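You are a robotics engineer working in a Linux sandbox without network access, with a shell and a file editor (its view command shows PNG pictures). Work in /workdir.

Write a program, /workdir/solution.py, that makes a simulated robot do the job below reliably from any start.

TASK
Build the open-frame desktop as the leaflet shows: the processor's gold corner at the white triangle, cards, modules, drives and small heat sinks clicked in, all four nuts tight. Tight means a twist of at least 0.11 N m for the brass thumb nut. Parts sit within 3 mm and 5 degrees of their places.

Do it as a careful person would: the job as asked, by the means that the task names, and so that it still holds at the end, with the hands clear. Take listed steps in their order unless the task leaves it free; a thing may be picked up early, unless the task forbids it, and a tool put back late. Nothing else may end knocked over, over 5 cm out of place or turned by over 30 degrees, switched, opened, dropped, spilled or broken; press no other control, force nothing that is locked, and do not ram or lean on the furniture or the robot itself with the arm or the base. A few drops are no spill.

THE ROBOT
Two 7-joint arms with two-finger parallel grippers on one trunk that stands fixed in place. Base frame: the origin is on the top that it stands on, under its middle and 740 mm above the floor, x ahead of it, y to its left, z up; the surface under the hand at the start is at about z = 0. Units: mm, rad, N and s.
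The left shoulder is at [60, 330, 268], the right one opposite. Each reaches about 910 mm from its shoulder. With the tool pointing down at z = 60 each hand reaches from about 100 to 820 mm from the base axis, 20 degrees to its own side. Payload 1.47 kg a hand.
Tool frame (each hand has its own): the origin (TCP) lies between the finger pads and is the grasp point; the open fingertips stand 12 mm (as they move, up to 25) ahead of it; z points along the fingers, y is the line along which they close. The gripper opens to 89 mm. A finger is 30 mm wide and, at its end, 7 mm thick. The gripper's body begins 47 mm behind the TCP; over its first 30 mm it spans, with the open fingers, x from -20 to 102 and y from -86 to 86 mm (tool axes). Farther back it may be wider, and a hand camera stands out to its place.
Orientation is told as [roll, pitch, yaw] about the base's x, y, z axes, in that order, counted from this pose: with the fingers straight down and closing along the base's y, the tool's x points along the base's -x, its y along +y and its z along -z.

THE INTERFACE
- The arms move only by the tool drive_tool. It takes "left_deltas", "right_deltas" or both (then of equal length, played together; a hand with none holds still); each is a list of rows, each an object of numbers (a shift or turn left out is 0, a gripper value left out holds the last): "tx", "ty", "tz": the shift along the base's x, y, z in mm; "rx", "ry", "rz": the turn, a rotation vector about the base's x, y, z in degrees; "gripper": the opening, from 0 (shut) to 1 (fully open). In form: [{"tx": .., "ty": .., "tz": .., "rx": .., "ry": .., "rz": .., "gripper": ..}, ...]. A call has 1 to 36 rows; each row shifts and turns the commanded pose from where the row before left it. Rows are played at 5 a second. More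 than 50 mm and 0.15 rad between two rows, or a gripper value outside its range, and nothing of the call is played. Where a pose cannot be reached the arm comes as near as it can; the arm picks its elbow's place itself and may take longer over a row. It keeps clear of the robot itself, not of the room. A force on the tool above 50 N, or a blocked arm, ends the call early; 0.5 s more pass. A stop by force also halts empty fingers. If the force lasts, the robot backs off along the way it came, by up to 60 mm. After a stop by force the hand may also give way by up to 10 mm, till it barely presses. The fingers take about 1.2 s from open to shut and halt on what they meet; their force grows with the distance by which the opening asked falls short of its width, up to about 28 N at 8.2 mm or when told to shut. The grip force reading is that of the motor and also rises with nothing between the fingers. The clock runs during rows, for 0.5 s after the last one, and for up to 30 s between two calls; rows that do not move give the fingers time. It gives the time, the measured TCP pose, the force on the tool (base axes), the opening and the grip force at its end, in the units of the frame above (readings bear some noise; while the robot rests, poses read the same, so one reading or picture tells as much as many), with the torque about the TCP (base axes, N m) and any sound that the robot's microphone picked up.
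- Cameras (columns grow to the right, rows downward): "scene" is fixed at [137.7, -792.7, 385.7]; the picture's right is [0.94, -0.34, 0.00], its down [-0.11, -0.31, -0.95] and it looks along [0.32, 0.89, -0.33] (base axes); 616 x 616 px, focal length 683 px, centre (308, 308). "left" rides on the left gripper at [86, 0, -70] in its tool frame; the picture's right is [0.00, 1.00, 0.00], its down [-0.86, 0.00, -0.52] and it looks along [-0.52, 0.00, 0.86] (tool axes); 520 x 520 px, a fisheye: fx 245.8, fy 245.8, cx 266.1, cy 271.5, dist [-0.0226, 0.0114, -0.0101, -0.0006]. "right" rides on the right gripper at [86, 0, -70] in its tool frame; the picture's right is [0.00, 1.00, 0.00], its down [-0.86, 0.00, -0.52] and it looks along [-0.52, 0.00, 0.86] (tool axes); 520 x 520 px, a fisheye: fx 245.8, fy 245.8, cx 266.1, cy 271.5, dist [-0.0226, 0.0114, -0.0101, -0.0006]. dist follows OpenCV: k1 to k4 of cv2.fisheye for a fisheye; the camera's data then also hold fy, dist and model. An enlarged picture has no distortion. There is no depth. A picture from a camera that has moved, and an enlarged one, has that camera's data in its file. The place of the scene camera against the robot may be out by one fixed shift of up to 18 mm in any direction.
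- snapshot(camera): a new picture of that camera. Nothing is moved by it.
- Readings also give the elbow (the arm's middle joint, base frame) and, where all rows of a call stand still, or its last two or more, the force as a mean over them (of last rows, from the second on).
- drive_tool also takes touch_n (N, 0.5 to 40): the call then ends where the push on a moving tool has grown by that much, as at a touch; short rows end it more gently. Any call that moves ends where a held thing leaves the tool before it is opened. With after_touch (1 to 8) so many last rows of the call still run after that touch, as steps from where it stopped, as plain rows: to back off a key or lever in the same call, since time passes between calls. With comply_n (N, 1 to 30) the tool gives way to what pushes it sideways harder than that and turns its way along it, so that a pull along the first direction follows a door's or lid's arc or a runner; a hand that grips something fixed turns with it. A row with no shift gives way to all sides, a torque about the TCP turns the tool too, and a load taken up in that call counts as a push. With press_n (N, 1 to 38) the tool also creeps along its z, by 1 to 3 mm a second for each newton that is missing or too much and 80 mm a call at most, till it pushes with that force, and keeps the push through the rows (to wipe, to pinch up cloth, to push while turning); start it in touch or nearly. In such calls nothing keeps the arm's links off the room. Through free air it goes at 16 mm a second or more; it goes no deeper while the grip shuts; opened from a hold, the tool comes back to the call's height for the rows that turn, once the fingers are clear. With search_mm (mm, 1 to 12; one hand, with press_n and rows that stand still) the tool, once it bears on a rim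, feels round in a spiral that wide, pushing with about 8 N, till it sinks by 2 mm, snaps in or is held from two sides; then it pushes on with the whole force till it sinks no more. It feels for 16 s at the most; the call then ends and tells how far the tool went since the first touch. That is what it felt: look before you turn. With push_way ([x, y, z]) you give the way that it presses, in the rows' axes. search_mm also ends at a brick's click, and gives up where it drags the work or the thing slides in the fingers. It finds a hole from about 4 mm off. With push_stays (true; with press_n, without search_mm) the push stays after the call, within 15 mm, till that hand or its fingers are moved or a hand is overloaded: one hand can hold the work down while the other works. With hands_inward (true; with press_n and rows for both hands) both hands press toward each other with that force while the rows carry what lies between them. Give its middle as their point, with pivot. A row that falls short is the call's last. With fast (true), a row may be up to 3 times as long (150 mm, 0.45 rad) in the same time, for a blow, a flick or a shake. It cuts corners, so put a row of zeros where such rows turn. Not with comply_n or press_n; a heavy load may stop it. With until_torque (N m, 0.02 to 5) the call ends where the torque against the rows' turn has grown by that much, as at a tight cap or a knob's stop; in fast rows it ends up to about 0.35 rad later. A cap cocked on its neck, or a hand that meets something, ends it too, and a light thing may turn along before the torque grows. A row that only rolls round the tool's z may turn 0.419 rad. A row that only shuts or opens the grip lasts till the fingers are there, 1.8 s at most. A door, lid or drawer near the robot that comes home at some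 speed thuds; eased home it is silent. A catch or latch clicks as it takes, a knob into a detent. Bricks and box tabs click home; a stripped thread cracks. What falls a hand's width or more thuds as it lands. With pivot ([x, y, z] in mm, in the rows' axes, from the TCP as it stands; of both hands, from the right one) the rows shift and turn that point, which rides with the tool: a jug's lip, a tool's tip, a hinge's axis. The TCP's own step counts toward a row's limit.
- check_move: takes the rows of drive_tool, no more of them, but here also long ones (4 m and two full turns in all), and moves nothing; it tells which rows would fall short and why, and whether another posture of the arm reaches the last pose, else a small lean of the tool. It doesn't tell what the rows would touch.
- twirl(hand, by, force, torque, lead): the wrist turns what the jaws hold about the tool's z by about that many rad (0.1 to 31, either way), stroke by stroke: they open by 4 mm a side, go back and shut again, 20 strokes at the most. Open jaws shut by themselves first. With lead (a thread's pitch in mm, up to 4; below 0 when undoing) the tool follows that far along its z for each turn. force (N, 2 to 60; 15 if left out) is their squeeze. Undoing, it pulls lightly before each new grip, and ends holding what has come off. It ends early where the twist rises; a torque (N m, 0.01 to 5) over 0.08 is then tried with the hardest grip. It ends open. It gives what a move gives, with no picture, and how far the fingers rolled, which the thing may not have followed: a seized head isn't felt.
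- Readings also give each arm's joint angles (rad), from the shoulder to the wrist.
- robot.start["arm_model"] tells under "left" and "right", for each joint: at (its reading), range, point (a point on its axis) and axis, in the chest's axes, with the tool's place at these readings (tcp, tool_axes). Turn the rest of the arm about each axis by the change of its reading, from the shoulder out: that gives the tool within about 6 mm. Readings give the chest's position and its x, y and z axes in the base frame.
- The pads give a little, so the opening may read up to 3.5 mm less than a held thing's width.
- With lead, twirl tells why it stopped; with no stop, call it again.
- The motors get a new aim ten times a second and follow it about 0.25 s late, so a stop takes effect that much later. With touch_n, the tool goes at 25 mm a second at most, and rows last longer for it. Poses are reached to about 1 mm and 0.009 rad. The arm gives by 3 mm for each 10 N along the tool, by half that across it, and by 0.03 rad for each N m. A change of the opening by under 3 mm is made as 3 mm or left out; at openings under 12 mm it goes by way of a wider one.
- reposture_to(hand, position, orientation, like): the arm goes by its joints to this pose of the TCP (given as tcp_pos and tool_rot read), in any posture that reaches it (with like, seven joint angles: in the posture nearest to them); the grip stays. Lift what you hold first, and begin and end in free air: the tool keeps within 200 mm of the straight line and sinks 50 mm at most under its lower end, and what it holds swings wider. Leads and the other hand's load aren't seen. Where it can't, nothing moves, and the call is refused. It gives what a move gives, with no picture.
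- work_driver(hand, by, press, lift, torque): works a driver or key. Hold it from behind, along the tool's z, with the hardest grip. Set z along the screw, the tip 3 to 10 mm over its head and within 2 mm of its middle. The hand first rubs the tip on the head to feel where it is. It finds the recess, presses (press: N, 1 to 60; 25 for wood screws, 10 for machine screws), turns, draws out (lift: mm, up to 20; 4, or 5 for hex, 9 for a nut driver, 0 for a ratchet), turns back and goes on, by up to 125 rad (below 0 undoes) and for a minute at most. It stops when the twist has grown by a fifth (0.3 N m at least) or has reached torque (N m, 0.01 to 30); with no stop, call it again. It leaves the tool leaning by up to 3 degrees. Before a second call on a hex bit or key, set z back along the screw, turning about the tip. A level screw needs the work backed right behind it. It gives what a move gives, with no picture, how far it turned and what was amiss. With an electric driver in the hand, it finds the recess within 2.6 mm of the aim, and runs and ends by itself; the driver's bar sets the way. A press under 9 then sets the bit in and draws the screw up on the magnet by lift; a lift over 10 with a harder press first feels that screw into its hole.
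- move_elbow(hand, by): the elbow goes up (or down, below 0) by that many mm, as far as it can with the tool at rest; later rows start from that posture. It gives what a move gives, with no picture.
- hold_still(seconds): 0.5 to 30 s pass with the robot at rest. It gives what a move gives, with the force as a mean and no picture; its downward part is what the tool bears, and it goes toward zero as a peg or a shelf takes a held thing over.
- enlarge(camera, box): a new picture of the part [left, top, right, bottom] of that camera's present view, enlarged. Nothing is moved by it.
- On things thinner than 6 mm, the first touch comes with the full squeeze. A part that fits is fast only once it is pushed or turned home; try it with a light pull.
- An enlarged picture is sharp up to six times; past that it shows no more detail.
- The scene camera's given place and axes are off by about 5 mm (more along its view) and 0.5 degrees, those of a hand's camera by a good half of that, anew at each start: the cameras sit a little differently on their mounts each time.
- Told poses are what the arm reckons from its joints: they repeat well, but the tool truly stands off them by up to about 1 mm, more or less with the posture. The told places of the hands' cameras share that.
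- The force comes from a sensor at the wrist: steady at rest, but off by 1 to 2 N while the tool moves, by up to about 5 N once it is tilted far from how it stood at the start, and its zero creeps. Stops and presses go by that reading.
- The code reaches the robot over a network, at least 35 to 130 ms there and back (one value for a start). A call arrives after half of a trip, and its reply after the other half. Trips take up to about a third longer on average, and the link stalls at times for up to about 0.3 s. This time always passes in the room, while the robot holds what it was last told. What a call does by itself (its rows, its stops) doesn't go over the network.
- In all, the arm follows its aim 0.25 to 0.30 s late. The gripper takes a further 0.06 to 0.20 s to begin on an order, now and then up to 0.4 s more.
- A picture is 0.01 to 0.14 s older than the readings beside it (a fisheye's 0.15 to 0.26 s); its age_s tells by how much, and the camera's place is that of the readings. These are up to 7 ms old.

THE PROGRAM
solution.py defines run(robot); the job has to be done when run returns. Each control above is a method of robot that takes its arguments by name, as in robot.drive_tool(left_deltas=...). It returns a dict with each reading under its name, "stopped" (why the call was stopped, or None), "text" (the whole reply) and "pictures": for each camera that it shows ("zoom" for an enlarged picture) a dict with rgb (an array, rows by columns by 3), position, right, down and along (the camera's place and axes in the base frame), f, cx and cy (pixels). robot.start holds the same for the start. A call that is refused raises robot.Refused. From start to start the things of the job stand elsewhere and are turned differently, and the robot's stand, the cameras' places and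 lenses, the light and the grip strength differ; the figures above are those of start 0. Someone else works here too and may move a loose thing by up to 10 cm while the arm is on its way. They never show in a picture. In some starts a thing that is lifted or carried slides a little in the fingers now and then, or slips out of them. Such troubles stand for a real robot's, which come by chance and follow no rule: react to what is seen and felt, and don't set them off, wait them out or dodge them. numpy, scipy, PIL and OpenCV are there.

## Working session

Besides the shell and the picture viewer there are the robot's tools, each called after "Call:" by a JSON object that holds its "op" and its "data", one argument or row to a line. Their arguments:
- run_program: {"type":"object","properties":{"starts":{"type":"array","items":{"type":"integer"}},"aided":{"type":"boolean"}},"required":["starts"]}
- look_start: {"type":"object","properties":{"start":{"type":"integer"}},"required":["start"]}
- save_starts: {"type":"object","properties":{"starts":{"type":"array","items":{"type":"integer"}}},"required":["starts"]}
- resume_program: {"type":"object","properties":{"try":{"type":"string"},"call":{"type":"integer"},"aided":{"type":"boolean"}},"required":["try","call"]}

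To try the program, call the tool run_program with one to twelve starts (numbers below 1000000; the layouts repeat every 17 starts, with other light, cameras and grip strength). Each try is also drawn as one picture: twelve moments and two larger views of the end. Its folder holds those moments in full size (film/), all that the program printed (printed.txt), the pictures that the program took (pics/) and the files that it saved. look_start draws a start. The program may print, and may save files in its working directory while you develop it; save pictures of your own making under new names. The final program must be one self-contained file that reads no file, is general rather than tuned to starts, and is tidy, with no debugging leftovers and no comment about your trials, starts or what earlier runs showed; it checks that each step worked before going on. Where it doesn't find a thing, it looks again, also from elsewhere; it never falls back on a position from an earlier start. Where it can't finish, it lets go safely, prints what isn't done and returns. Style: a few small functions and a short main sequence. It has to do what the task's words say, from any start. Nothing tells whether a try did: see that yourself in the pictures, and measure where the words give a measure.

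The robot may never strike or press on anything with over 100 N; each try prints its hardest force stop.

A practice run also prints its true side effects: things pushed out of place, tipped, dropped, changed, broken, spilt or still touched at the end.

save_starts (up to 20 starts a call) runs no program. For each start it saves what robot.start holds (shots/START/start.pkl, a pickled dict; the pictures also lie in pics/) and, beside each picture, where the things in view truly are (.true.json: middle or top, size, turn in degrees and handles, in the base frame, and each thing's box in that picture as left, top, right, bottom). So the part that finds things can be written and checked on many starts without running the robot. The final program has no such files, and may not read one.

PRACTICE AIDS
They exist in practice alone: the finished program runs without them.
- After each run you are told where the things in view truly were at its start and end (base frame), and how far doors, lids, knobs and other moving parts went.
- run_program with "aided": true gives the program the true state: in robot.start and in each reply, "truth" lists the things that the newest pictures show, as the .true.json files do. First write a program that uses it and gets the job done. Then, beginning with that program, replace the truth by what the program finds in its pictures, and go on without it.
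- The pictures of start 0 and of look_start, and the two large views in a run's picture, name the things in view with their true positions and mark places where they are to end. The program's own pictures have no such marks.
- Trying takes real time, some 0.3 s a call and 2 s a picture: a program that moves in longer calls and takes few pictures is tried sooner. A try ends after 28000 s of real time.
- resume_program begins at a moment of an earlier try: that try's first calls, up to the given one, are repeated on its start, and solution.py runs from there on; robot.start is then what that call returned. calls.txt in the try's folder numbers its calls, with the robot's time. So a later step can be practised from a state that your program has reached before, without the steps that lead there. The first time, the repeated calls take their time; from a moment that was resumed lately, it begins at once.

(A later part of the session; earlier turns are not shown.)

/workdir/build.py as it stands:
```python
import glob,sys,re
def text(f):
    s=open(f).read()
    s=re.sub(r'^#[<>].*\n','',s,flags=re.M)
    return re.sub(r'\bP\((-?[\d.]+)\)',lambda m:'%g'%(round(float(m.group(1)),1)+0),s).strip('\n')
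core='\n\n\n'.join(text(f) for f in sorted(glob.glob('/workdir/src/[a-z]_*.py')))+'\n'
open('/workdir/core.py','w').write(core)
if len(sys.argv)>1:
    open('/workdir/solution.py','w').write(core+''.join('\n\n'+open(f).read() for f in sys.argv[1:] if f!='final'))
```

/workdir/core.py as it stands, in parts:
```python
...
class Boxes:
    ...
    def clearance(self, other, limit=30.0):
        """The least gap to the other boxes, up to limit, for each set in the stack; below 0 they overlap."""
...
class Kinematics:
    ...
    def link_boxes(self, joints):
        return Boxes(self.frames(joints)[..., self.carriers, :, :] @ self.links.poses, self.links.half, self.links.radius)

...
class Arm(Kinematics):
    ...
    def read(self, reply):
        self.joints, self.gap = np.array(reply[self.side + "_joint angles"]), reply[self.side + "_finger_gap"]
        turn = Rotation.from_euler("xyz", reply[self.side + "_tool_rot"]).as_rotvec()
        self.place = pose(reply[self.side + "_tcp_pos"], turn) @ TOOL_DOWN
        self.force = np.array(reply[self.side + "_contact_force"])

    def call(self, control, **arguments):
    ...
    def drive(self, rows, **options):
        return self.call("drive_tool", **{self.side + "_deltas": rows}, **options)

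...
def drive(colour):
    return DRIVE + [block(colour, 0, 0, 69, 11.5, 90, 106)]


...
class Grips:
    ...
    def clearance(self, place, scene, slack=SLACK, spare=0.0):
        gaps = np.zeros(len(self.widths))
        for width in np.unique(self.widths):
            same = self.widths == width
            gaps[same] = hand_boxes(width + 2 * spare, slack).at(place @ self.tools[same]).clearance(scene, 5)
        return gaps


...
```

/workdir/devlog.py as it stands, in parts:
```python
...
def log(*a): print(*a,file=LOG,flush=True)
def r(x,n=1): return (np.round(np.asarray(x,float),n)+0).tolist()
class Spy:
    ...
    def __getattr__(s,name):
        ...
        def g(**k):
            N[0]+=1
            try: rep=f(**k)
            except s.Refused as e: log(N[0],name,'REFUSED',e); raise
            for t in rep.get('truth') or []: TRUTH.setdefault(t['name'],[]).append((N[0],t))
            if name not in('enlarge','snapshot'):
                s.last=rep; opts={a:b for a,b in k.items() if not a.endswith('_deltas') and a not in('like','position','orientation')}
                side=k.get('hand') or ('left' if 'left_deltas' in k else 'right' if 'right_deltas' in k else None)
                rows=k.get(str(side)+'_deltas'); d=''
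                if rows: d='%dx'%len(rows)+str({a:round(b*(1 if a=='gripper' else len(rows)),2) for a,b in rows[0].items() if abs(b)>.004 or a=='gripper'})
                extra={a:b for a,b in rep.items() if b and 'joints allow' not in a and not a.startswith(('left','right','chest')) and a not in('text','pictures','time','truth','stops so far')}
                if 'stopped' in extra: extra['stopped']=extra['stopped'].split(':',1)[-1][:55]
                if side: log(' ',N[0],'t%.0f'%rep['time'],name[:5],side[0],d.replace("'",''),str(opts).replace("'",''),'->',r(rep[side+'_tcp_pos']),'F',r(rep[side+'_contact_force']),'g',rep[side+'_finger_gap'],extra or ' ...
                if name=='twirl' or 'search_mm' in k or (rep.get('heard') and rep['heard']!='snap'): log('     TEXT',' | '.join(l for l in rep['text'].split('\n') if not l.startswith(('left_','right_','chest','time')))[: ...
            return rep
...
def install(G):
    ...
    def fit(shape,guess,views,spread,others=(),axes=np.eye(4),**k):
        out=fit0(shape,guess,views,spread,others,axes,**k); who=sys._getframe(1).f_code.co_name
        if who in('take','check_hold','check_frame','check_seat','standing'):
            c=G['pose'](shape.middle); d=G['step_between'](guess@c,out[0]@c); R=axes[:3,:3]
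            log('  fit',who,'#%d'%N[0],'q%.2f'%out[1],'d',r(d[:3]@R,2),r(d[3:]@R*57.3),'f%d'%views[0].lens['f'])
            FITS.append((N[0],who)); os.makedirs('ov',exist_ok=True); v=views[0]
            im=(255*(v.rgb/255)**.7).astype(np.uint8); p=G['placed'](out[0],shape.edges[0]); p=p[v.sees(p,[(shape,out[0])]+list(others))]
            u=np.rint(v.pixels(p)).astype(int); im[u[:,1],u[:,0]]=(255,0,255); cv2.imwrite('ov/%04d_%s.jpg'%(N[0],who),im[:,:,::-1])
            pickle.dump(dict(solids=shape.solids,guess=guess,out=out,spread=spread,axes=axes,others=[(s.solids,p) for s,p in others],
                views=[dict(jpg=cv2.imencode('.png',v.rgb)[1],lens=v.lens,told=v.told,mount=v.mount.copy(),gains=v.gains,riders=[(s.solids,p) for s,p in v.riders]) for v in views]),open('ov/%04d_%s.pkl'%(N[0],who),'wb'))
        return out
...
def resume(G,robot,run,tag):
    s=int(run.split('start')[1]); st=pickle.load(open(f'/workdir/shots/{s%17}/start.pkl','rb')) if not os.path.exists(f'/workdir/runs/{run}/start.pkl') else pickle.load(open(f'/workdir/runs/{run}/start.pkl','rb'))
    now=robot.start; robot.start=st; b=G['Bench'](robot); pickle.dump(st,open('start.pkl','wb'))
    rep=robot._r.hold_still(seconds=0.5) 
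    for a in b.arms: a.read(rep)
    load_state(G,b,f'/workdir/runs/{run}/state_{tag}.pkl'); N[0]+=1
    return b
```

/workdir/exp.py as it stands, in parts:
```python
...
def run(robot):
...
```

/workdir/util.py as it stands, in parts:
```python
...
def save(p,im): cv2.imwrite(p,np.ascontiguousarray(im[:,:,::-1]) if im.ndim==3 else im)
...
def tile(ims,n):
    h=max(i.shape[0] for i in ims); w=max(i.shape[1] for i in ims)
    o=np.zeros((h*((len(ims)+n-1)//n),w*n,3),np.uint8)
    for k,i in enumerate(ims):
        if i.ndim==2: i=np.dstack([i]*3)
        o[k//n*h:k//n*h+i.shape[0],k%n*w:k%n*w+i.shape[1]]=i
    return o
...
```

```bash
cd /workdir; python3 lg.py 014_start0; python3 lg.py 014_start5
```

```text
0 processor @97 S20q.53 L[30.6] T.46:0.7 h.09:1.4 h.20:2.1 f.17:1.7 h.20:0.2 f.13:0.3 touch[0.4,1.2,0.8] h.19:0.4 seen[0.7,0.9,0.6] s.26:2.3 STANDING [2.4,-0.5,-0.1,-0.4,-3.4,-0.5] q 0.26 truth [-2.2,0.9,-1.5]
1 chipset h @138 S20q.63 L[34.0] T.52:0.6 h.41:0.4 h.36:0.5 f.17:0.5 h.30:0.3 f.12:0.3 touch[0.0,0.2,-0.8] 15N[0.0,0.2,-0.8] h.31:0.1 seen[0.0,0.4,-0.8] <snap> PRESSED True s.68:1.2 STANDING [-0.2,-0.1,-1.1,-0.1,0.2,0.0] q 0.68 truth [-0.3,1.1,0.3]
2 regulator @186 S20q.27 FAILED no grip gets the regulator heat sink into its place
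3 processor @193 S20q.42 L[60.0] T.23:1.3 h.33:0.9 h.31:0.7 f.21:0.5 h.35:0.5 f.19:0.5 touch[-0.1,0.0,2.3] h.33:2.0 seen[0.4,-1.8,0.9] s.30:3.7 STANDING [-1.7,0.0,-3.2,1.2,-0.7,-0.1] q 0.3 truth [0.7,1.0,-2.2]
4 cooler fa @235 S20q.68 L[60.0] T.50:0.7 h.46:1.4 h.38:0.5 f.18:0.3 h.36:0.1 f.15:0.2 touch[0.1,0.4,3.3] 9N[0.5,0.5,3.3] h.30:0.2 seen[0.3,0.6,3.3] s.27:1.5 STANDING [0.5,-0.7,1.4,0.3,-2.2,-0.1] q 0.27 truth [-0.6,1.0,-1.7]
5 thumb nut @276 S20q.89 L[17.6] T.59:0.3 h.31:2.2 h.19:0.9 f.09:1.3 h.31:0.3 f.07:1.6 FAILED the frame is no longer where it was <thud>
6 thumb nut @310 S20q.87 L[17.6] T.55:1.7 h.32:1.6 h.46:1.0 f.23:0.8 h.48:0.2 f.22:0.5 touch[0.0,0.1,10.8] twirl[0.4,-2.3,7.0] twirl[0.5,-2.1,5.0] twirl[1.2,2.5,4.3] s.61:0.8 STANDING [0.0,-0.3,0.7,0.0,0.1,0.1] q 0.61 truth 
7 thumb nut @350 S20q.84 L[17.6] T.55:1.2 h.28:1.6 h.21:1.2 f.20:0.6 h.48:0.4 f.20:0.3 touch[0.1,0.7,10.7] twirl[0.4,-2.1,6.6] twirl[0.3,-2.9,4.4] twirl[2.3,0.4,4.8] s.63:0.6 STANDING [-0.1,-0.4,-0.4,-0.1,0.0,0.0] q 0.63 truth 
8 thumb nut @391 S20q.84 R[17.6] T.35:1.4 h.21:1.8 h.23:0.5 f.19:1.6 h.21:0.4 f.20:0.2 touch[-0.3,0.1,11.0] twirl[0.1,-2.4,6.0] twirl[-0.5,-1.6,5.0] twirl[1.5,-1.7,4.0] s.60:1.4 STANDING [-0.1,1.4,-0.2,-0.2,-0.1,-0.2] q 0.6 truth 
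9 memory st @430 S20q.42 L[6.6] T.47:0.6 h.38:0.9 h.21:0.5 f.17:1.6 h.19:0.9 f.14:0.4 touch[0.3,0.2,3.1] 9N[0.4,0.5,3.1] 15N[0.7,0.5,3.1] h.14:0.5 seen[0.8,0.1,2.8] !476 t1171 drfter the stop); the commanded pose is now the measured one'} PRESSED False s.01:0.7 STANDING [-0.7,-0.4,0.0,-1.6,0.0,0.0] q 0.01 truth [0.6,2.9,-2.3]
10 memory st @483 S20q.32 L[6.6] T.43:0.6 h.34:0.9 h.22:0.3 f.17:0.1 h.20:0.2 f.08:0.3 touch[-0.4,0.1,3.2] 9N[-0.2,0.4,3.2] 15N[-0.1,0.5,3.2] h.31:0.4 seen[0.0,0.8,3.4] <snap> PRESSED True s.37:2.6 STANDING [0.1,0.2,2.6,-0.1,-0.9,-0.1] q 0.37 truth [-0.1,0.5,-3.1]
11 power mod @532 S20q.38 R[52.0,13.0] T.24:0.7 h.16:1.1 h.18:0.9 T.23:0.9 h.18:2.1 !567 repostur67 reposture_to REFUSED it found no way there; nothing moved FAILED reposture_to was refused: it found no way there; nothing moved !570 repostur70 reposture_to REFUSED it found no way there; nothing moved
0 processor @104 S20q.48 L[30.6] T.47:0.5 h.29:1.6 h.19:0.2 f.16:1.5 h.18:0.3 f.12:0.4 touch[-0.4,0.9,2.6] 9N[-0.3,0.9,2.4] h.17:0.4 seen[-0.3,0.7,2.7] s.26:1.3 STANDING [-0.2,0.5,-1.2,-0.6,-0.8,-0.1] q 0.26 truth [-0.6,-0.6,-1.2]
1 chipset h @146 S20q.56 L[34.0] T.47:1.1 h.30:1.0 h.32:3.3 f.20:0.9 h.22:2.8 f.15:0.2 touch[0.1,0.3,-1.3] 15N[0.1,0.4,-1.3] h.27:0.5 seen[0.3,0.3,-0.8] FAILED no hand gets at the chipset heat sink
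2 regulator @183 S20q.58 L[22.0,56.0] T.49:1.2 h.43:1.0 h.62:0.7 T.58:2.1 h.39:1.0 h.24:0.5 f.24:1.5 h.15:0.9 f.22:0.6 touch[0.1,0.1,-0.4] 15N[-0.4,0.7,-0.6] h.13:0.5 seen[-0.2,0.3,-0.4] <snap> PRESSED True s.20:2.6 STANDING [-0.8,-1.5,-2.0,0.2,1.2,-0.1] q 0.2 truth [-0.3,0.4,-0.3]
3 processor @248 S20q.53 L[60.0] T.29:1.7 FAILED the fingers missed the processor cooler: 0.0 60 True
4 cooler fa @265 S20q.65 L[60.0] T.50:1.3 h.51:0.6 h.50:0.3 f.23:1.8 h.50:0.3 f.19:0.3 touch[-0.4,-0.4,-6.5] h.42:0.4 seen[-0.8,-0.5,-6.5] s.13:3.4 STANDING [-1.8,1.8,-2.1,-0.3,-0.5,-0.1] q 0.13 truth [-0.8,-0.4,5.1]
5 thumb nut @305 S20q.88 L[17.6] T.65:0.7 h.60:3.5 h.52:0.5 f.08:0.6 h.46:0.2 f.07:1.1 touch[0.2,0.0,12.0] twirl[0.8,-0.5,8.5] s.05:3.4 STANDING [0.1,-0.8,-3.3,0.1,0.1,0.0] q 0.05 truth 
6 thumb nut @344 S20q.85 L[17.6] T.57:1.0 h.55:2.3 h.52:0.4 f.14:0.9 h.43:0.4 f.15:0.4 touch[-0.5,0.8,11.3] twirl[-2.4,-1.0,6.9] twirl[-2.6,-1.5,4.7] twirl[1.1,1.2,3.0] s.62:0.4 STANDING [-0.3,-0.5,0.0,-1.0,1.0,-0.2] q 0.62 truth 
7 thumb nut @386 S20q.81 L[17.6] T.56:0.5 h.41:2.7 h.24:0.5 f.23:0.5 h.50:0.5 f.18:0.3 touch[-0.1,0.4,10.9] twirl[1.8,0.5,11.6] s.57:3.2 STANDING [0.7,-0.4,3.1,0.5,-1.9,0.2] q 0.57 truth 
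8 thumb nut @426 S20q.87 L[17.6] T.55:1.2 h.35:2.4 h.51:1.3 f.20:0.3 h.48:1.0 f.19:0.4 touch[0.0,0.5,11.0] twirl[-1.9,3.8,8.7] twirl[-4.4,0.7,7.2] twirl[-4.2,0.6,5.0] twirl[0.0,1.5,4.0] s.54:2.2 STANDING [1.0,1.7,1.0,-0.2,0.2,-0.2] q 0.54 truth 
9 memory st @468 S20q.39 L[6.6] T.41:0.7 h.32:1.6 h.24:0.8 f.17:1.4 h.17:0.4 f.13:0.3 touch[0.2,-0.1,2.6] 9N[0.3,0.3,2.6] 15N[0.6,0.5,2.6] h.18:0.2 seen[0.8,0.6,2.8] <snap> PRESSED True s.33:2.8 STANDING [0.6,0.0,2.7,0.1,-0.7,-0.1] q 0.33 truth [-0.9,-0.6,-3.6]
10 memory st @519 S20q.36 L[6.6] T.41:0.3 h.38:1.0 h.33:0.7 f.15:0.5 h.28:0.4 f.07:0.7 touch[0.0,0.4,3.7] 9N[0.2,0.9,3.7] 15N[0.2,0.9,3.7] h.24:0.3 seen[0.3,0.4,3.7] <snap> PRESSED True s.45:3.6 STANDING [0.6,0.4,3.5,-0.1,-0.8,-0.1] q 0.45 truth [-0.5,-1.1,-4.3]
11 power mod @570 S20q.08 S150q.28 S20q.28 R[13.0] T.15:3.4 FAILED the fingers missed the power module: 20.8 13.0 False
12 flash mod @597 S20q.63 L[6.2] T.45:1.8 h.41:0.8 h.54:3.8 f.15:1.1 h.38:0.6 f.11:0.5 touch[0.1,0.0,7.6] 9N[0.1,0.1,7.5] <snap> search[0.0,3.1,3.3] after[0.0,3.1,3.3] 15N[0.1,2.9,3.3] h.29:0.5 seen[-0.6,2.9,3.1] s.26:4.3 STANDING [1.4,0.1,-4.0,0.1,0.5,-0.2] q 0.26 truth [-1.6,-0.9,-3.6]
13 coin cell @643 S20q.78 FAILED no grip gets the coin cell into its place
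14 network c @650 S20q.19 L[24.0] T.22:1.6 h.25:0.4 h.18:0.4 f.16:1.6 h.16:0.7 f.11:0.3 touch[0.0,0.7,3.5] 9N[0.0,0.7,3.5] 15N[0.0,0.4,3.5] h.16:0.6 seen[-0.5,0.2,3.7] <snap> PRESSED True s.27:3.2 STANDING [0.5,-0.9,3.0,0.0,-0.3,0.5] q 0.27 truth [3.2,1.5,-4.2]
15 graphics  @701 S20q.30 L[15.4] T.26:1.0 h.25:0.8 h.27:0.6 f.07:1.4 h.64:0.5 f.04:0.3 FAILED the frame is no longer where it was <thud>
16 orange di @737 S20q.52 L[11.6] T.32:2.1 h.13:2.9 h.07:0.3 FAILED the orange disk drive has slipped
17 teal disk @764 S20q.52 R[11.6] T.41:2.1 h.24:3.1 h.18:0.3 f.22:1.7 h.15:1.9 f.23:0.6 touch[-1.9,0.7,5.2] 9N[-2.2,0.8,5.2] 15N[-2.5,1.0,5.4] h.14:0.7 seen[-1.7,1.1,5.0] <snap> PRESSED True s.32:4.9 STANDING [-0.3,-0.2,4.9,0.0,0.2,0.0] q 0.32 truth [-1.1,0.6,-4.6]
18 purple di @808 S20q.46 L[11.6] T.19:2.7 h.12:2.9 h.10:0.3 f.20:1.5 h.12:2.7 f.19:0.3 touch[0.9,0.3,26.7] 9N[0.8,0.1,26.5] search[4.1,-0.7,6.5] after[4.1,-0.8,6.5] 15N[4.1,-0.7,6.5] h.10:1.8 seen[6.6,-1.0,7.3] <snap> PRESSED True s.29:10.4 STANDING [0.2,0.0,10.4,-0.2,-0.3,0.0] q 0.29 truth [-0.7,0.0,-5.5] @861
```

```bash
cd /workdir; cat > ov.py <<'EOF'
"""ov.py COLS run:part:who[:k] ... or run:n,n ; SIZE env"""
import sys,glob,cv2,re,os
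from util import *
ims=[]; S=int(os.environ.get('S',390))
for a in sys.argv[2:]:
    run,*rest=a.split(':')
    if len(rest)==1: ns=rest[0].split(',')
    else:
        t=open(f'runs/{run}/dev.txt').read().split('=====')[int(rest[0])+1]; al=re.findall(r'fit (\w+) #(\d+)',t)
        ns=[al[int(k)][1] for k in rest[1].split(',')]
    for n in ns:
        f=glob.glob(f'runs/{run}/ov/{int(n):04d}_*.jpg')[0]; im=cv2.resize(cv2.imread(f)[:,:,::-1],(S,S),interpolation=cv2.INTER_AREA); cv2.putText(im,run.split('_')[1][5:]+' '+f.split('/')[-1][:-4],(3,14),0,.5,(255,255,0)); ims.append(im)
save('v/a.png',tile(ims,int(sys.argv[1])))
EOF
sed -i "s/im\[u\[:,1\],u\[:,0\]\]=(255,0,255);/im[u[:,1],u[:,0]]=im[u[:,1]+1,u[:,0]]=im[u[:,1],u[:,0]+1]=(255,0,255);/" devlog.py
S=520 python3 ov.py 3 014_start2:3:0,1,3 014_start5:3:0 014_start2:11:0,5
```

```text
(no output)
```

View /workdir/v/a.png

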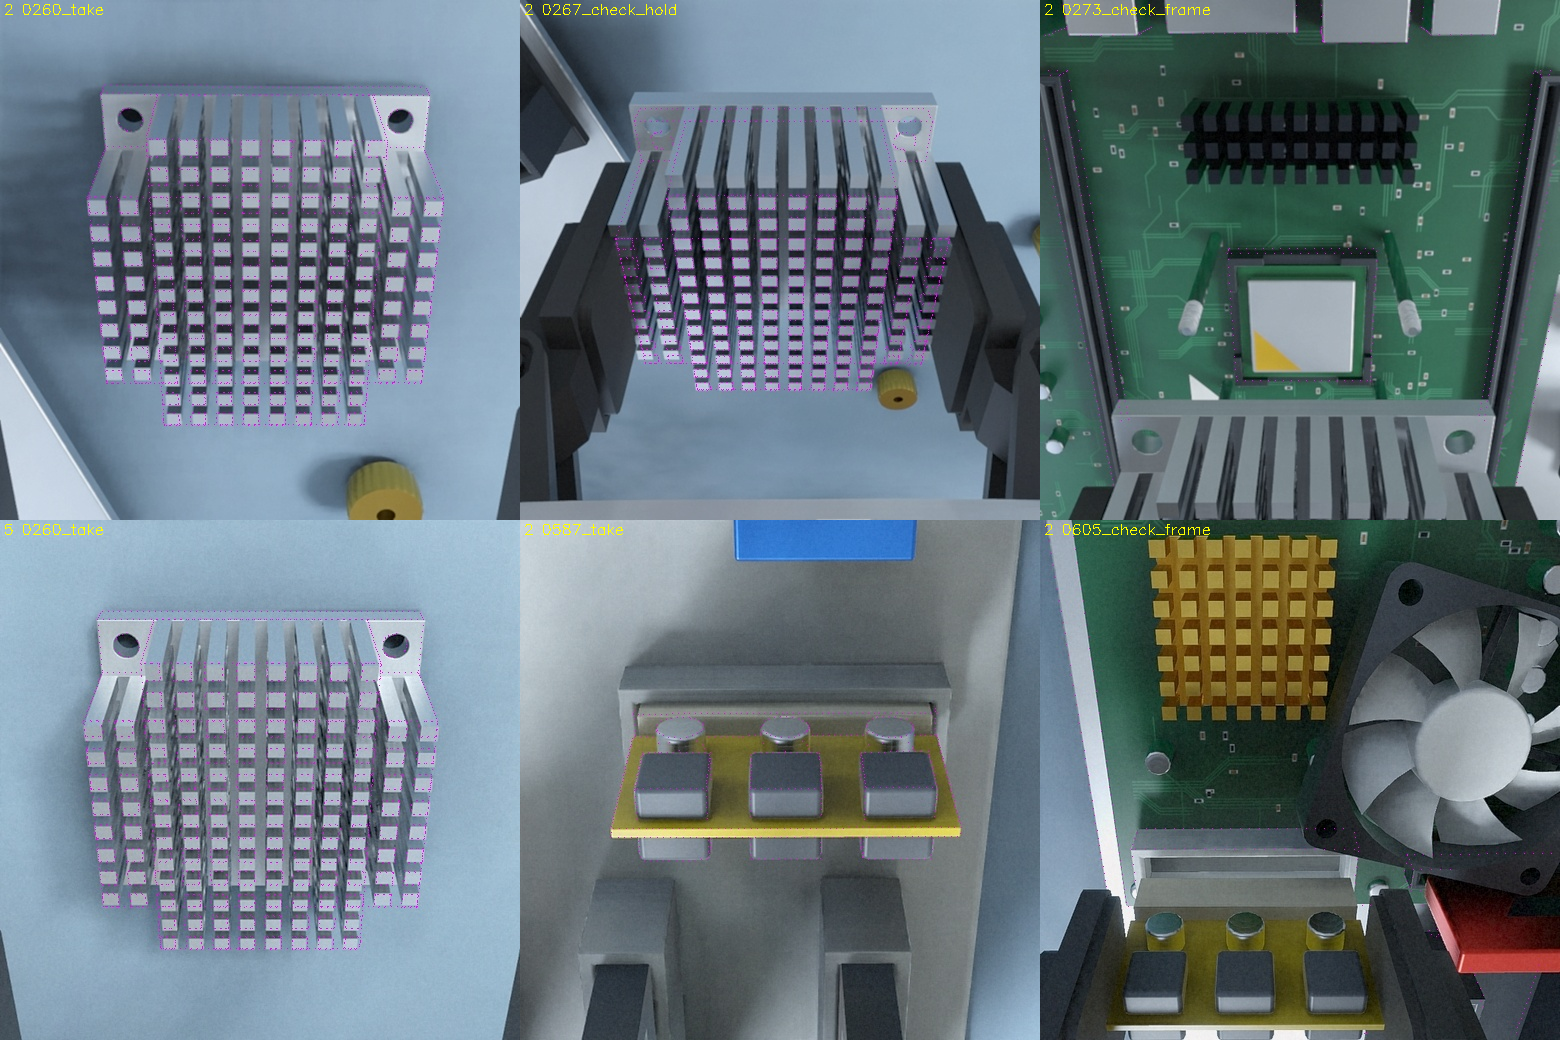

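```bash
cd /workdir; python3 lg.py 014_start0 -v 6 | grep -B3 -A1 "twirl " | cut -c1-330; python3 lg.py 014_start5 -v 5 7 8 | grep  "twirl " | cut -c1-250; python3 lg.py 014_start0 -v 9 | tail -14;  python3 lg.py 014_start12
```

```text
  340 t498 drive l 3x{tx: 0.36,ty: -0.05,tz: -4.22,rx: 0.08,ry: 0.33,rz: 0.17} {touch_n: 4} -> [429.1,146.6,111.5] F [-0.3,1.1,-0.2] g 17.6 
  341 t499 drive l 12x{tz: -18.0} {touch_n: 4,comply_n: 2} -> [429.1,146.4,110.2] F [-0.2,0.7,0.5] g 17.6 {'stopped': ' the force on the tool changed by as much as was asked;','stopped in row 4 (left hand
HEIGHT touch [0.0,0.1,10.8] F [-0.2,0.7,0.5] clicks 1
  342 t566 twirl l  {hand: left,by: 25,lead: 0.7,torque: 0.15} -> [430.9,145.4,106.4] F [-0.4,1.0,-0.1] g 27.6 {'fingers rolled': 18.326,'strokes': 7}
     TEXT fingers rolled: 18.326 | strokes: 7
HEIGHT twirl [0.4,-2.3,7.0] F [-0.4,1.0,-0.1] clicks 1
  343 t626 twirl l  {hand: left,by: 25,lead: 0.7,torque: 0.15} -> [431.0,145.3,104.4] F [-0.3,1.2,-0.4] g 27.6 {'fingers rolled': 15.708,'strokes': 6}
     TEXT fingers rolled: 15.708 | strokes: 6
HEIGHT twirl [0.5,-2.1,5.0] F [-0.3,1.2,-0.4] clicks 1
  344 t682 twirl l  {hand: left,by: 25,lead: 0.7,torque: 0.15} -> [430.7,145.3,103.7] F [-0.2,1.5,-0.6] g 27.6 {'stopped': 'the twist at the wrist rose to the torque asked for','fingers rolled': 7.61,'
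     TEXT fingers rolled: 7.61 | strokes: 6 | stopped: the twist at the wrist rose to the torque asked for
HEIGHT twirl [1.2,2.5,4.3] F [-0.2,1.5,-0.6] clicks 1
  345 t683 drive l 1x{gripper: 0.29} {} -> [430.7,145.3,103.7] F [-0.1,1.4,-0.7] g 27.6 
  338 t505 twirl l  {hand: left,by: 25,lead: 0.7,torque: 0.15} -> [292.2,258.8,105.2] F [0.2,-0.3,-0.1] g 0.0 {'stopped': 'the grip shut on nothing','fingers rolled': 3.316,'strokes': 2}
HEIGHT twirl [0.8,-0.5,8.5] F [0.2,-0.3,-0.1] clicks 0
  420 t795 twirl l  {hand: left,by: 25,lead: 0.7,torque: 0.15} -> [296.6,208.0,110.1] F [-0.1,-0.2,1.6] g 0.0 {'stopped': 'the grip shut on nothing','fingers rolled': 8.011,'strokes': 4}
HEIGHT twirl [1.8,0.5,11.6] F [-0.1,-0.2,1.6] clicks 0
  459 t905 twirl l  {hand: left,by: 25,lead: 0.7,torque: 0.15} -> [350.8,209.3,107.1] F [-0.1,-0.1,0.2] g 27.6 {'fingers rolled': 8.796,'strokes': 9}
HEIGHT twirl [-1.9,3.8,8.7] F [-0.1,-0.1,0.2] clicks 0
  460 t972 twirl l  {hand: left,by: 25,lead: 0.7,torque: 0.15} -> [348.0,211.9,105.6] F [0.1,-0.4,0.6] g 26.8 {'fingers rolled': 12.217,'strokes': 6}
HEIGHT twirl [-4.4,0.7,7.2] F [0.1,-0.4,0.6] clicks 0
  461 t1032 twirl l  {hand: left,by: 25,lead: 0.7,torque: 0.15} -> [347.9,211.7,103.4] F [0.1,0.0,0.4] g 27.6 {'fingers rolled': 15.533,'strokes': 6}
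HEIGHT twirl [-4.2,0.6,5.0] F [0.1,0.0,0.4] clicks 0
  462 t1066 twirl l  {hand: left,by: 25,lead: 0.7,torque: 0.15} -> [347.2,212.1,102.4] F [0.3,-0.5,0.3] g 26.8 {'stopped': 'the twist at the wrist rose to the torque asked for','fingers rolled': 4.084,
HEIGHT twirl [0.0,1.5,4.0] F [0.3,-0.5,0.3] clicks 0
  fit check_hold #468 q0.14 d [-0.31,0.13,0.31] [-0.1,-0.5,0.0] f402
HEIGHT seen [0.8,0.1,2.8] F [-0.2,1.9,0.4] clicks 1
  469 t1159 drive l 1x{gripper: 0.17} {} -> [406.9,56.5,70.5] F [-0.1,1.7,-0.3] g 14.8 
  470 t1160 drive l 4x{tx: -0.21,ty: -0.98,tz: 64.99,rz: 0.11} {} -> [406.7,55.8,135.6] F [0.1,1.4,-0.2] g 14.8 
  471 t1162 drive l 1x{gripper: 0.0} {} -> [406.8,55.7,135.5] F [0.0,1.8,-0.4] g 0.0 
  474 t1166 drive l 4x{tz: -25.0} {} -> [407.1,58.0,85.5] F [-0.3,1.8,1.4] g 0.0 
  475 t1168 drive l 13x{tz: -19.5} {touch_n: 15,comply_n: 2} -> [407.3,56.4,85.6] F [-0.3,2.3,1.2] g 0.0 {'stopped': ' the force on the tool changed by as much as was asked;','stopped in row 7 (left hand)
  476 t1171 drive l 16x{tz: -25.0} {touch_n: 26,comply_n: 2} -> [407.7,52.3,84.5] F [0.1,1.7,-0.4] g 0.0 {'stopped': ' the force on the tool passed its limit at 50 N (the re','stopped in row 12 (left hand
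  477 t1175 drive l 19x{tz: -29.0} {touch_n: 34,comply_n: 2} -> [409.3,51.4,84.3] F [-0.7,2.2,1.8] g 0.0 {'stopped': ' the force on the tool changed by as much as was asked;','stopped in row 17 (left hand
  478 t1179 drive l 20x{tz: -32.0} {touch_n: 40,comply_n: 2} -> [409.3,50.5,84.3] F [-0.6,2.2,3.3] g 0.0 {'stopped': ' the force on the tool changed by as much as was asked;','stopped in row 19 (left hand
  479 t1180 drive l 3x{tz: 30.0} {} -> [409.3,50.8,113.5] F [0.3,1.7,-0.6] g 0.0 
PRESSED False
  fit standing #483 q0.01 d [-0.67,0.08,0.0] [-1.6,0.0,0.0] f552
STANDING [-0.7,-0.4,0.0,-1.6,0.0,0.0] q 0.01 truth [0.6,2.9,-2.3]
0 processor @100 S20q.60 R[30.6] T.21:1.5 FAILED the fingers missed the processor: 34.3 30.6 True
1 chipset h @116 S20q.57 R[34.0] T.45:0.5 h.28:1.3 h.44:1.1 f.10:1.5 h.37:0.1 f.06:0.4 FAILED the frame is no longer where it was <thud>
2 regulator @146 S20q.46 L[56.0] T.37:1.2 h.33:1.2 h.24:1.4 f.15:1.2 h.20:0.6 f.25:0.3 touch[-0.1,-0.1,-0.5] 15N[0.1,-0.5,-0.6] h.11:0.3 seen[0.4,-0.5,-0.6] <snap> PRESSED True s.16:2.2 STANDING [0.2,-0.6,-2.1,0.0,0.0,-0.2] q 0.16 truth [-0.2,0.7,0.0]
3 processor @195 S20q.13 S150q.16 S20q.13 S520q.16 S20q.12 S520q.16 S20q.11 FAILED the processor cooler was not found
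4 cooler fa @328 !329 repostur29 reposture_to REFUSED it found no way there; nothing moved S20q.11 S150q.16 S20q.10 S520q.61 S20q.64 L[60.0] T.30:1.5 h.25:0.7 h.24:0.3 f.17:0.2 h.26:0.2 f.17:0.1 touch[-0.1,-0.6,-5.9] h.22:0.2 seen[0.1,-0.5,-5.8] s.06:2.2 STANDING [-0.7,-0.3,-2.0,0.3,-0.5,1.3] q 0.06 truth [0.1,0.6,5.1]
5 thumb nut @446 S20q.89 R[17.6] T.64:0.7 h.60:2.8 h.20:0.7 f.08:0.8 h.17:0.5 f.06:0.2 FAILED the frame is no longer where it was <thud>
6 thumb nut @477 S20q.80 L[17.6] T.60:1.8 h.32:1.6 h.23:1.0 f.20:0.9 h.22:0.5 f.21:0.6 touch[-0.5,-0.3,11.0] twirl[-3.3,3.4,11.0] s.67:4.1 STANDING [0.4,-0.3,4.1,-0.1,-0.1,-0.1] q 0.67 truth 
7 thumb nut @515 S20q.64 R[17.6,17.6,17.6] T.58:1.7 h.54:3.5 h.57:2.1 T.12:1.5 h.37:2.2 h.30:0.6 T.63:2.4 FAILED the fingers missed the thumb nut: 0.0 17.6 True !564 repostur64 reposture_to REFUSED it found no way there; nothing moved
```

```bash
cd /workdir; python3 lg.py 014_start5 -v 7 | tail -22 | cut -c1-170; python3 lg.py 014_start12 -v 6 | tail -12| cut -c1-170;  S=390 python3 ov.py 4 014_start5:7:1,4,5,6 014_start12:6:1,4,5,6 014_start0:6:1,4,5,6
```

```text
  400 t738 drive l 4x{tx: 0.45,ty: 0.37,tz: -49.46,rx: -1.15,ry: 0.38,rz: -0.49} {} -> [144.5,20.8,45.9] F [0.4,0.0,0.4] g 27.6 
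  401 t740 drive l 6x{tx: -0.1,ty: -0.31,tz: -15.37} {touch_n: 5} -> [144.4,20.2,30.0] F [0.3,0.1,0.5] g 27.6 
  402 t741 drive l 1x{gripper: 0.0} {} -> [144.3,20.3,29.9] F [0.2,0.0,0.3] g 17.9 
  403 t742 drive l 3x{tx: -0.02,ty: 0.02,tz: 14.77,rx: 0.2,ry: 0.15,rz: -0.04} {} -> [144.1,20.5,44.3] F [0.2,-0.2,-0.1] g 17.9 
  404 t744 drive l 3x{tz: 45.0} {} -> [144.6,20.2,90.1] F [0.4,0.3,-0.1] g 17.9 
  fit check_hold #406 q0.41 d [2.07,0.4,-1.63] [-0.1,0.9,0.0] f1431
choose thumb nut left [(18.9,[0.0,2.0,28.0],[0.0,0.02,-1.0],0.0)] (0.2s)
  fit check_hold #410 q0.24 d [0.03,0.13,-0.47] [-0.2,0.2,0.0] f1435
  fit check_frame #412 q0.23 d [-0.39,0.01,0.38] [-0.1,0.0,-0.1] f870
  413 t752 drive l 6x{tx: -0.37,ty: 0.19,tz: -33.03,rx: 0.16,ry: 0.07,rz: -0.07} {touch_n: 4} -> [294.8,208.9,115.3] F [0.2,0.0,0.2] g 17.9 
  fit check_hold #415 q0.50 d [-0.2,-0.28,0.3] [0.1,0.0,0.1] f1433
  fit check_frame #417 q0.18 d [0.24,0.11,-0.18] [-0.1,0.0,0.0] f757
  418 t755 drive l 3x{tx: 0.35,ty: -0.12,tz: -4.37,rx: -0.18,ry: 0.07,rz: 0.11} {touch_n: 4} -> [295.1,208.9,110.5] F [-0.4,-0.1,0.1] g 17.9 
  419 t756 drive l 12x{tz: -18.0} {touch_n: 4,comply_n: 2} -> [295.3,208.9,109.4] F [-0.2,0.2,0.6] g 17.9 {'stopped': ' the force on the tool changed by as much as was as
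HEIGHT touch [-0.1,0.4,10.9] F [-0.2,0.2,0.6] clicks 0
  420 t795 twirl l  {hand: left,by: 25,lead: 0.7,torque: 0.15} -> [296.6,208.0,110.1] F [-0.1,-0.2,1.6] g 0.0 {'stopped': 'the grip shut on nothing','fingers rolled': 8.0
     TEXT fingers rolled: 8.011 | strokes: 4 | stopped: the grip shut on nothing
HEIGHT twirl [1.8,0.5,11.6] F [-0.1,-0.2,1.6] clicks 0
  421 t797 drive l 1x{gripper: 0.29} {} -> [297.5,207.7,110.0] F [0.0,-0.1,0.1] g 26.0 
  422 t798 drive l 4x{tx: 1.18,ty: -0.56,tz: 64.9,rx: 0.11,ry: 0.03} {} -> [298.2,207.5,175.0] F [-0.2,0.0,0.2] g 26.0 
  fit standing #426 q0.57 d [0.51,-0.43,3.13] [0.5,-1.9,0.2] f1354
STANDING [0.7,-0.4,3.1,0.5,-1.9,0.2] q 0.57 truth 
  fit check_hold #504 q0.22 d [0.15,-0.01,-0.43] [0.1,0.2,0.1] f1425
  fit check_frame #506 q0.21 d [-0.16,-0.31,0.46] [0.1,0.0,0.0] f646
  507 t692 drive l 3x{tx: -0.21,ty: -0.42,tz: -4.36,rx: 0.27,ry: 0.17,rz: 0.1} {touch_n: 4} -> [253.9,160.8,111.4] F [-0.1,1.0,-0.3] g 17.5 {'head pan,tilt': [0.138,1.082
  508 t693 drive l 12x{tz: -18.0} {touch_n: 4,comply_n: 2} -> [254.0,160.7,109.7] F [-0.1,0.7,0.4] g 17.5 {'stopped': ' the force on the tool changed by as much as was as
HEIGHT touch [-0.5,-0.3,11.0] F [-0.1,0.7,0.4] clicks 1
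  509 t700 twirl l  {hand: left,by: 25,lead: 0.7,torque: 0.15} -> [254.4,161.4,109.6] F [-0.8,-0.5,0.9] g 17.5 {'stopped': 'the arm was blocked (forearm on something outs
     TEXT the left forearm leant on something,up to 23 N | head pan,tilt: [0.138,1.082] | stops so far: 1 | stopped: the arm was blocked (forearm on something outside); t
HEIGHT twirl [-3.3,3.4,11.0] F [-0.8,-0.5,0.9] clicks 1
  510 t701 drive l 1x{gripper: 0.29} {} -> [254.5,161.6,109.5] F [-0.2,1.1,0.4] g 25.7 {'head pan,tilt': [0.138,1.082]}
  511 t703 drive l 4x{tx: 0.44,ty: -1.22,tz: 64.88,rx: 0.15,ry: 0.07,rz: -0.29} {} -> [252.9,163.4,112.6] F [0.2,1.1,0.0] g 25.7 {'stopped': ' the arm was blocked (forear
  fit standing #515 q0.67 d [0.38,-0.33,4.11] [-0.1,-0.1,-0.1] f1356
STANDING [0.4,-0.3,4.1,-0.1,-0.1,-0.1] q 0.67 truth 
```

View /workdir/v/a.png

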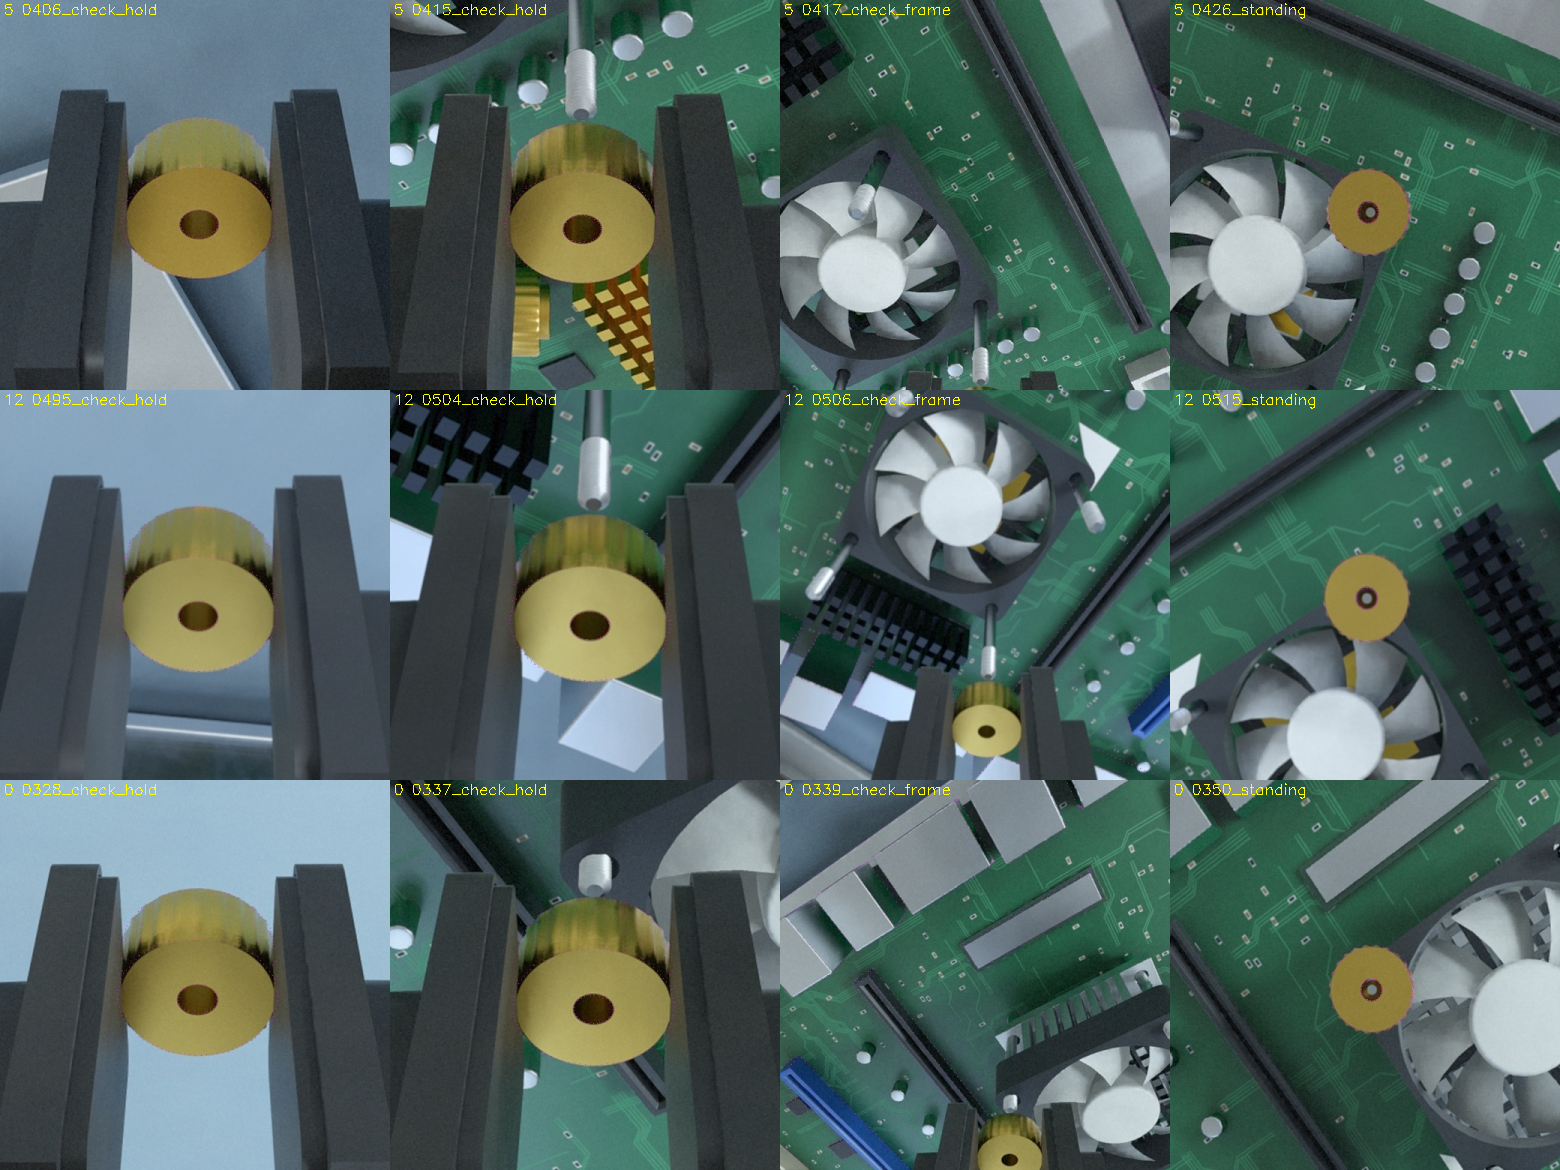

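```bash
cd /workdir; for s in 0 2 5 12; do echo start $s; awk '/=====/{n=$2" "$3} /snap/{match($0,/\{(touch_n|press_n)[^}]*\}/); print "   ",n,substr($0,RSTART,RLENGTH), "gap",$0~/ g 0.0/?"shut":"grip"}' runs/014_start$s/dev.txt | tr -s ' ' | sed 's/touch_n: //; s/, comply_n: 2//' | tr '\n' ';'; echo; done; grep -n -B2 "REFUSED" runs/014_start{0,2,12}/dev.txt | cut -c1-190 | sed 's/runs.014_//' | head -24; ls runs/014_start12/film; sed -n '505,512p' runs/014_start12/calls.txt
```

```text
start 0
 chipset heat {26} gap shut; memory stick {15} gap shut;
start 2
 chipset heat {26} gap shut; regulator heat {26} gap shut; memory stick {26} gap shut; memory stick {press_n: 10, push_way: [0, 0, -1], search_mm: 3} gap grip; memory stick gap grip; flash module {15} gap shut; network card {34} gap shut; orange disk {15} gap grip; teal disk {15} gap shut; purple disk {15} gap grip;
start 5
 regulator heat {26} gap shut; memory stick {26} gap shut; memory stick {34} gap shut; flash module {press_n: 10, push_way: [0, 0, -1], search_mm: 3} gap grip; flash module gap grip; network card {34} gap shut; teal disk {15} gap shut; purple disk {15} gap shut;
start 12
 regulator heat {26} gap shut;
start0/dev.txt-528-choose power module left [(13.8, [0.0, -1.0, 43.0], [-0.01, -0.02, -1.0], 0.0)] (0.0s)
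start0/dev.txt-529-  566 t1300 repos r  {hand: right} -> [230.1, -423.0, 325.6] F [0.1, -0.1, 0.5] g 60.0 
start0/dev.txt:530:567 reposture_to REFUSED it found no way there; nothing moved
--
start0/dev.txt-533-  568 t1301 drive l 2x{tx: 0.7, ty: -0.07, tz: 59.5, rx: 0.02, ry: 0.22, rz: 0.08} {} -> [397.7, -92.7, 218.7] F [-3.1, 3.4, -1.6] g 12.8 
start0/dev.txt-534-  569 t1302 repos r  {hand: right} -> [230.4, -422.9, 325.6] F [0.2, -0.2, 0.4] g 60.0 
start0/dev.txt:535:570 reposture_to REFUSED it found no way there; nothing moved
--
start2/dev.txt-626-  676 t1055 repos r  {hand: right} -> [-236.4, -199.3, 314.0] F [0.6, 0.3, 0.7] g 88.8 
start2/dev.txt-627-  677 t1059 repos r  {hand: right} -> [231.0, -423.3, 325.5] F [0.6, 0.5, -0.2] g 88.8 
start2/dev.txt:628:678 reposture_to REFUSED it found no way there; nothing moved
--
start12/dev.txt-233-===== cooler fan
start12/dev.txt-234-STATE 4 call 328 real 623
start12/dev.txt:235:329 reposture_to REFUSED it found no way there; nothing moved
--
start12/dev.txt-417-  562 t781 drive l 3x{tx: 0.35, ty: 0.15, tz: 60.32, rx: 0.18, ry: -0.15} {} -> [408.5, 148.6, 270.7] F [-0.7, 0.9, 3.7] g 17.5 {'head pan, tilt': [0.138, 1.082]
start12/dev.txt-418-  563 t785 repos r  {hand: right} -> [230.3, -423.1, 325.4] F [-0.2, 0.1, -0.1] g 25.9 {'head pan, tilt': [0.138, 1.082], 'hardest press of base, trunk or arm so
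start12/dev.txt:419:564 reposture_to REFUSED it found no way there; nothing moved
00_0s.png
01_25s.png
02_66s.png
03_93s.png
04_121s.png
05_185s.png
06_259s.png
07_323s.png
08_404s.png
09_501s.png
10_685s.png
11_785s.png
505 690.7 s enlarge
506 692.0 s drive_tool
507 693.1 s drive_tool
508 699.9 s twirl
509 701.1 s drive_tool
510 702.9 s drive_tool
511 703.9 s reposture_to
512 705.3 s reposture_to
```

```bash
cd /workdir; cp exp.py exp_all.py; grep -n "leant\|hardest press" runs/014_start12/dev.txt | sed -n '1p;2p;3p' | cut -c1-700; python3 - <<'EOF'
from util import *
ims=[cv2.imread(f'runs/014_start12/film/{n}.png')[:,:,::-1] for n in('10_685s','11_785s')]
print(ims[0].shape); save('v/a.png',tile(ims,2))
EOF
```

```text
366:     TEXT the left forearm leant on something, up to 23 N | head pan, tilt: [0.138, 1.082] | stops so far: 1 | stopped: the arm was blocked (forearm on something outside); the commanded pose is now the measured one | fingers rolled: 2.391 | strokes: 2
369:  511 t703 drive l 4x{tx: 0.44, ty: -1.22, tz: 64.88, rx: 0.15, ry: 0.07, rz: -0.29} {} -> [252.9, 163.4, 112.6] F [0.2, 1.1, 0.0] g 25.7 {'stopped': ' the arm was blocked (forearm on something outside); th', 'head pan, tilt': [0.138, 1.082], 'hardest press of base, trunk or arm so far': '56 N', 'stopped in row 2 (left hand)': 'the arm was blocked (forearm on something outside); the commanded pose is now the measured one'}
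370:  512 t704 repos r  {hand: right} -> [230.7, -423.0, 325.5] F [-0.4, 0.2, -0.1] g 88.8 {'head pan, tilt': [0.138, 1.082], 'hardest press of base, trunk or arm so far': '56 N'}
(400, 640, 3)
```

View /workdir/v/a.png

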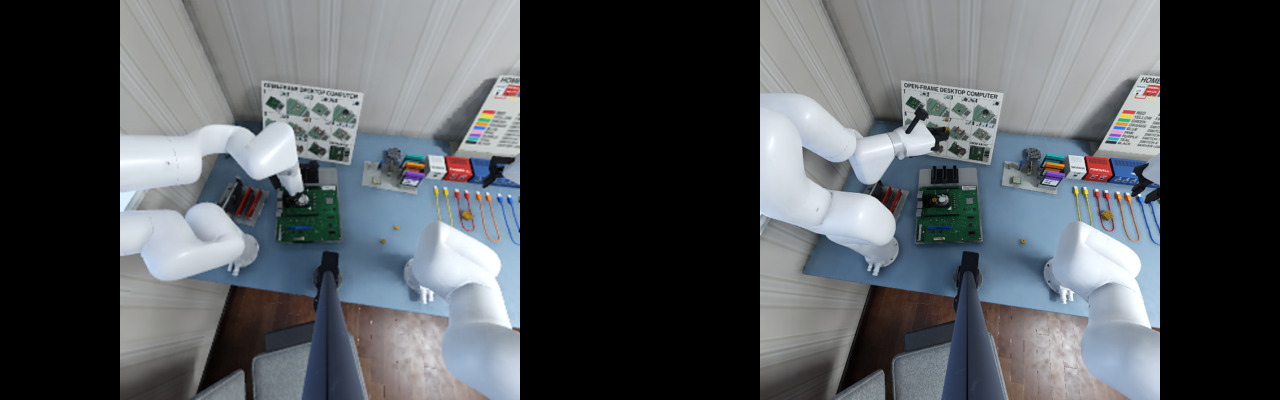

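```bash
cd /workdir; python3 - <<'EOF'
s=open('/workdir/devlog.py').read()
s=s.replace("'g',rep[side+'_finger_gap'],extra or '')","'g',rep[side+'_finger_gap'],extra or '',*(['J',r(rep[side+'_joint angles'],2),'E',r(rep[side+'_elbow'],0)] if name=='twirl' or 'blocked' in str(rep['stopped']) or JOINTS else []))")
s=s.replace("FITS=[]","FITS=[]; JOINTS=False").replace("'stops so far')","'stops so far','head pan, tilt')").replace("'left','right','chest'))","'left','right','chest','stopped in','hardest'))")
s=s.replace("for a in b.arms: a.read(rep)","for a in b.arms: a.read(rep)\n    log('resumed',[r(a.joints,2) for a in b.arms])")
open('/workdir/devlog.py','w').write(s)
EOF
cat > exp.py <<'EOF'
import sys; sys.path.insert(0,'/workdir')
import devlog, traceback
from devlog import log, r
def run(robot):
    devlog.install(globals()); robot=devlog.Spy(robot); devlog.JOINTS=True
    bench=devlog.resume(globals(),robot,'014_start12','6'); log(bench.left,bench.back)
    arm=bench.arms[0]; arm.aim=arm.place
    def e(): log('   wall gap',r(arm.link_boxes(arm.joints).clearance(bench.room[[5]],300)),r(arm.link_boxes(arm.joints).clearance(bench.room[[6]],300)))
    arm.drive([{'tz':0}]); e()
    for k in range(3):
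        arm.call('twirl',hand='left',by=2.5,lead=0.7); e()
    arm.call('move_elbow',hand='left',by=100); e()
    for k in range(2):
        arm.call('twirl',hand='left',by=2.5,lead=0.7); e()
    arm.aim=arm.place
    for d in (1,1,-1,-1,-1,1): arm.drive([{'rz':d*20}]*4); e()
EOF
python3 build.py exp.py
```

```text
(no output)
```

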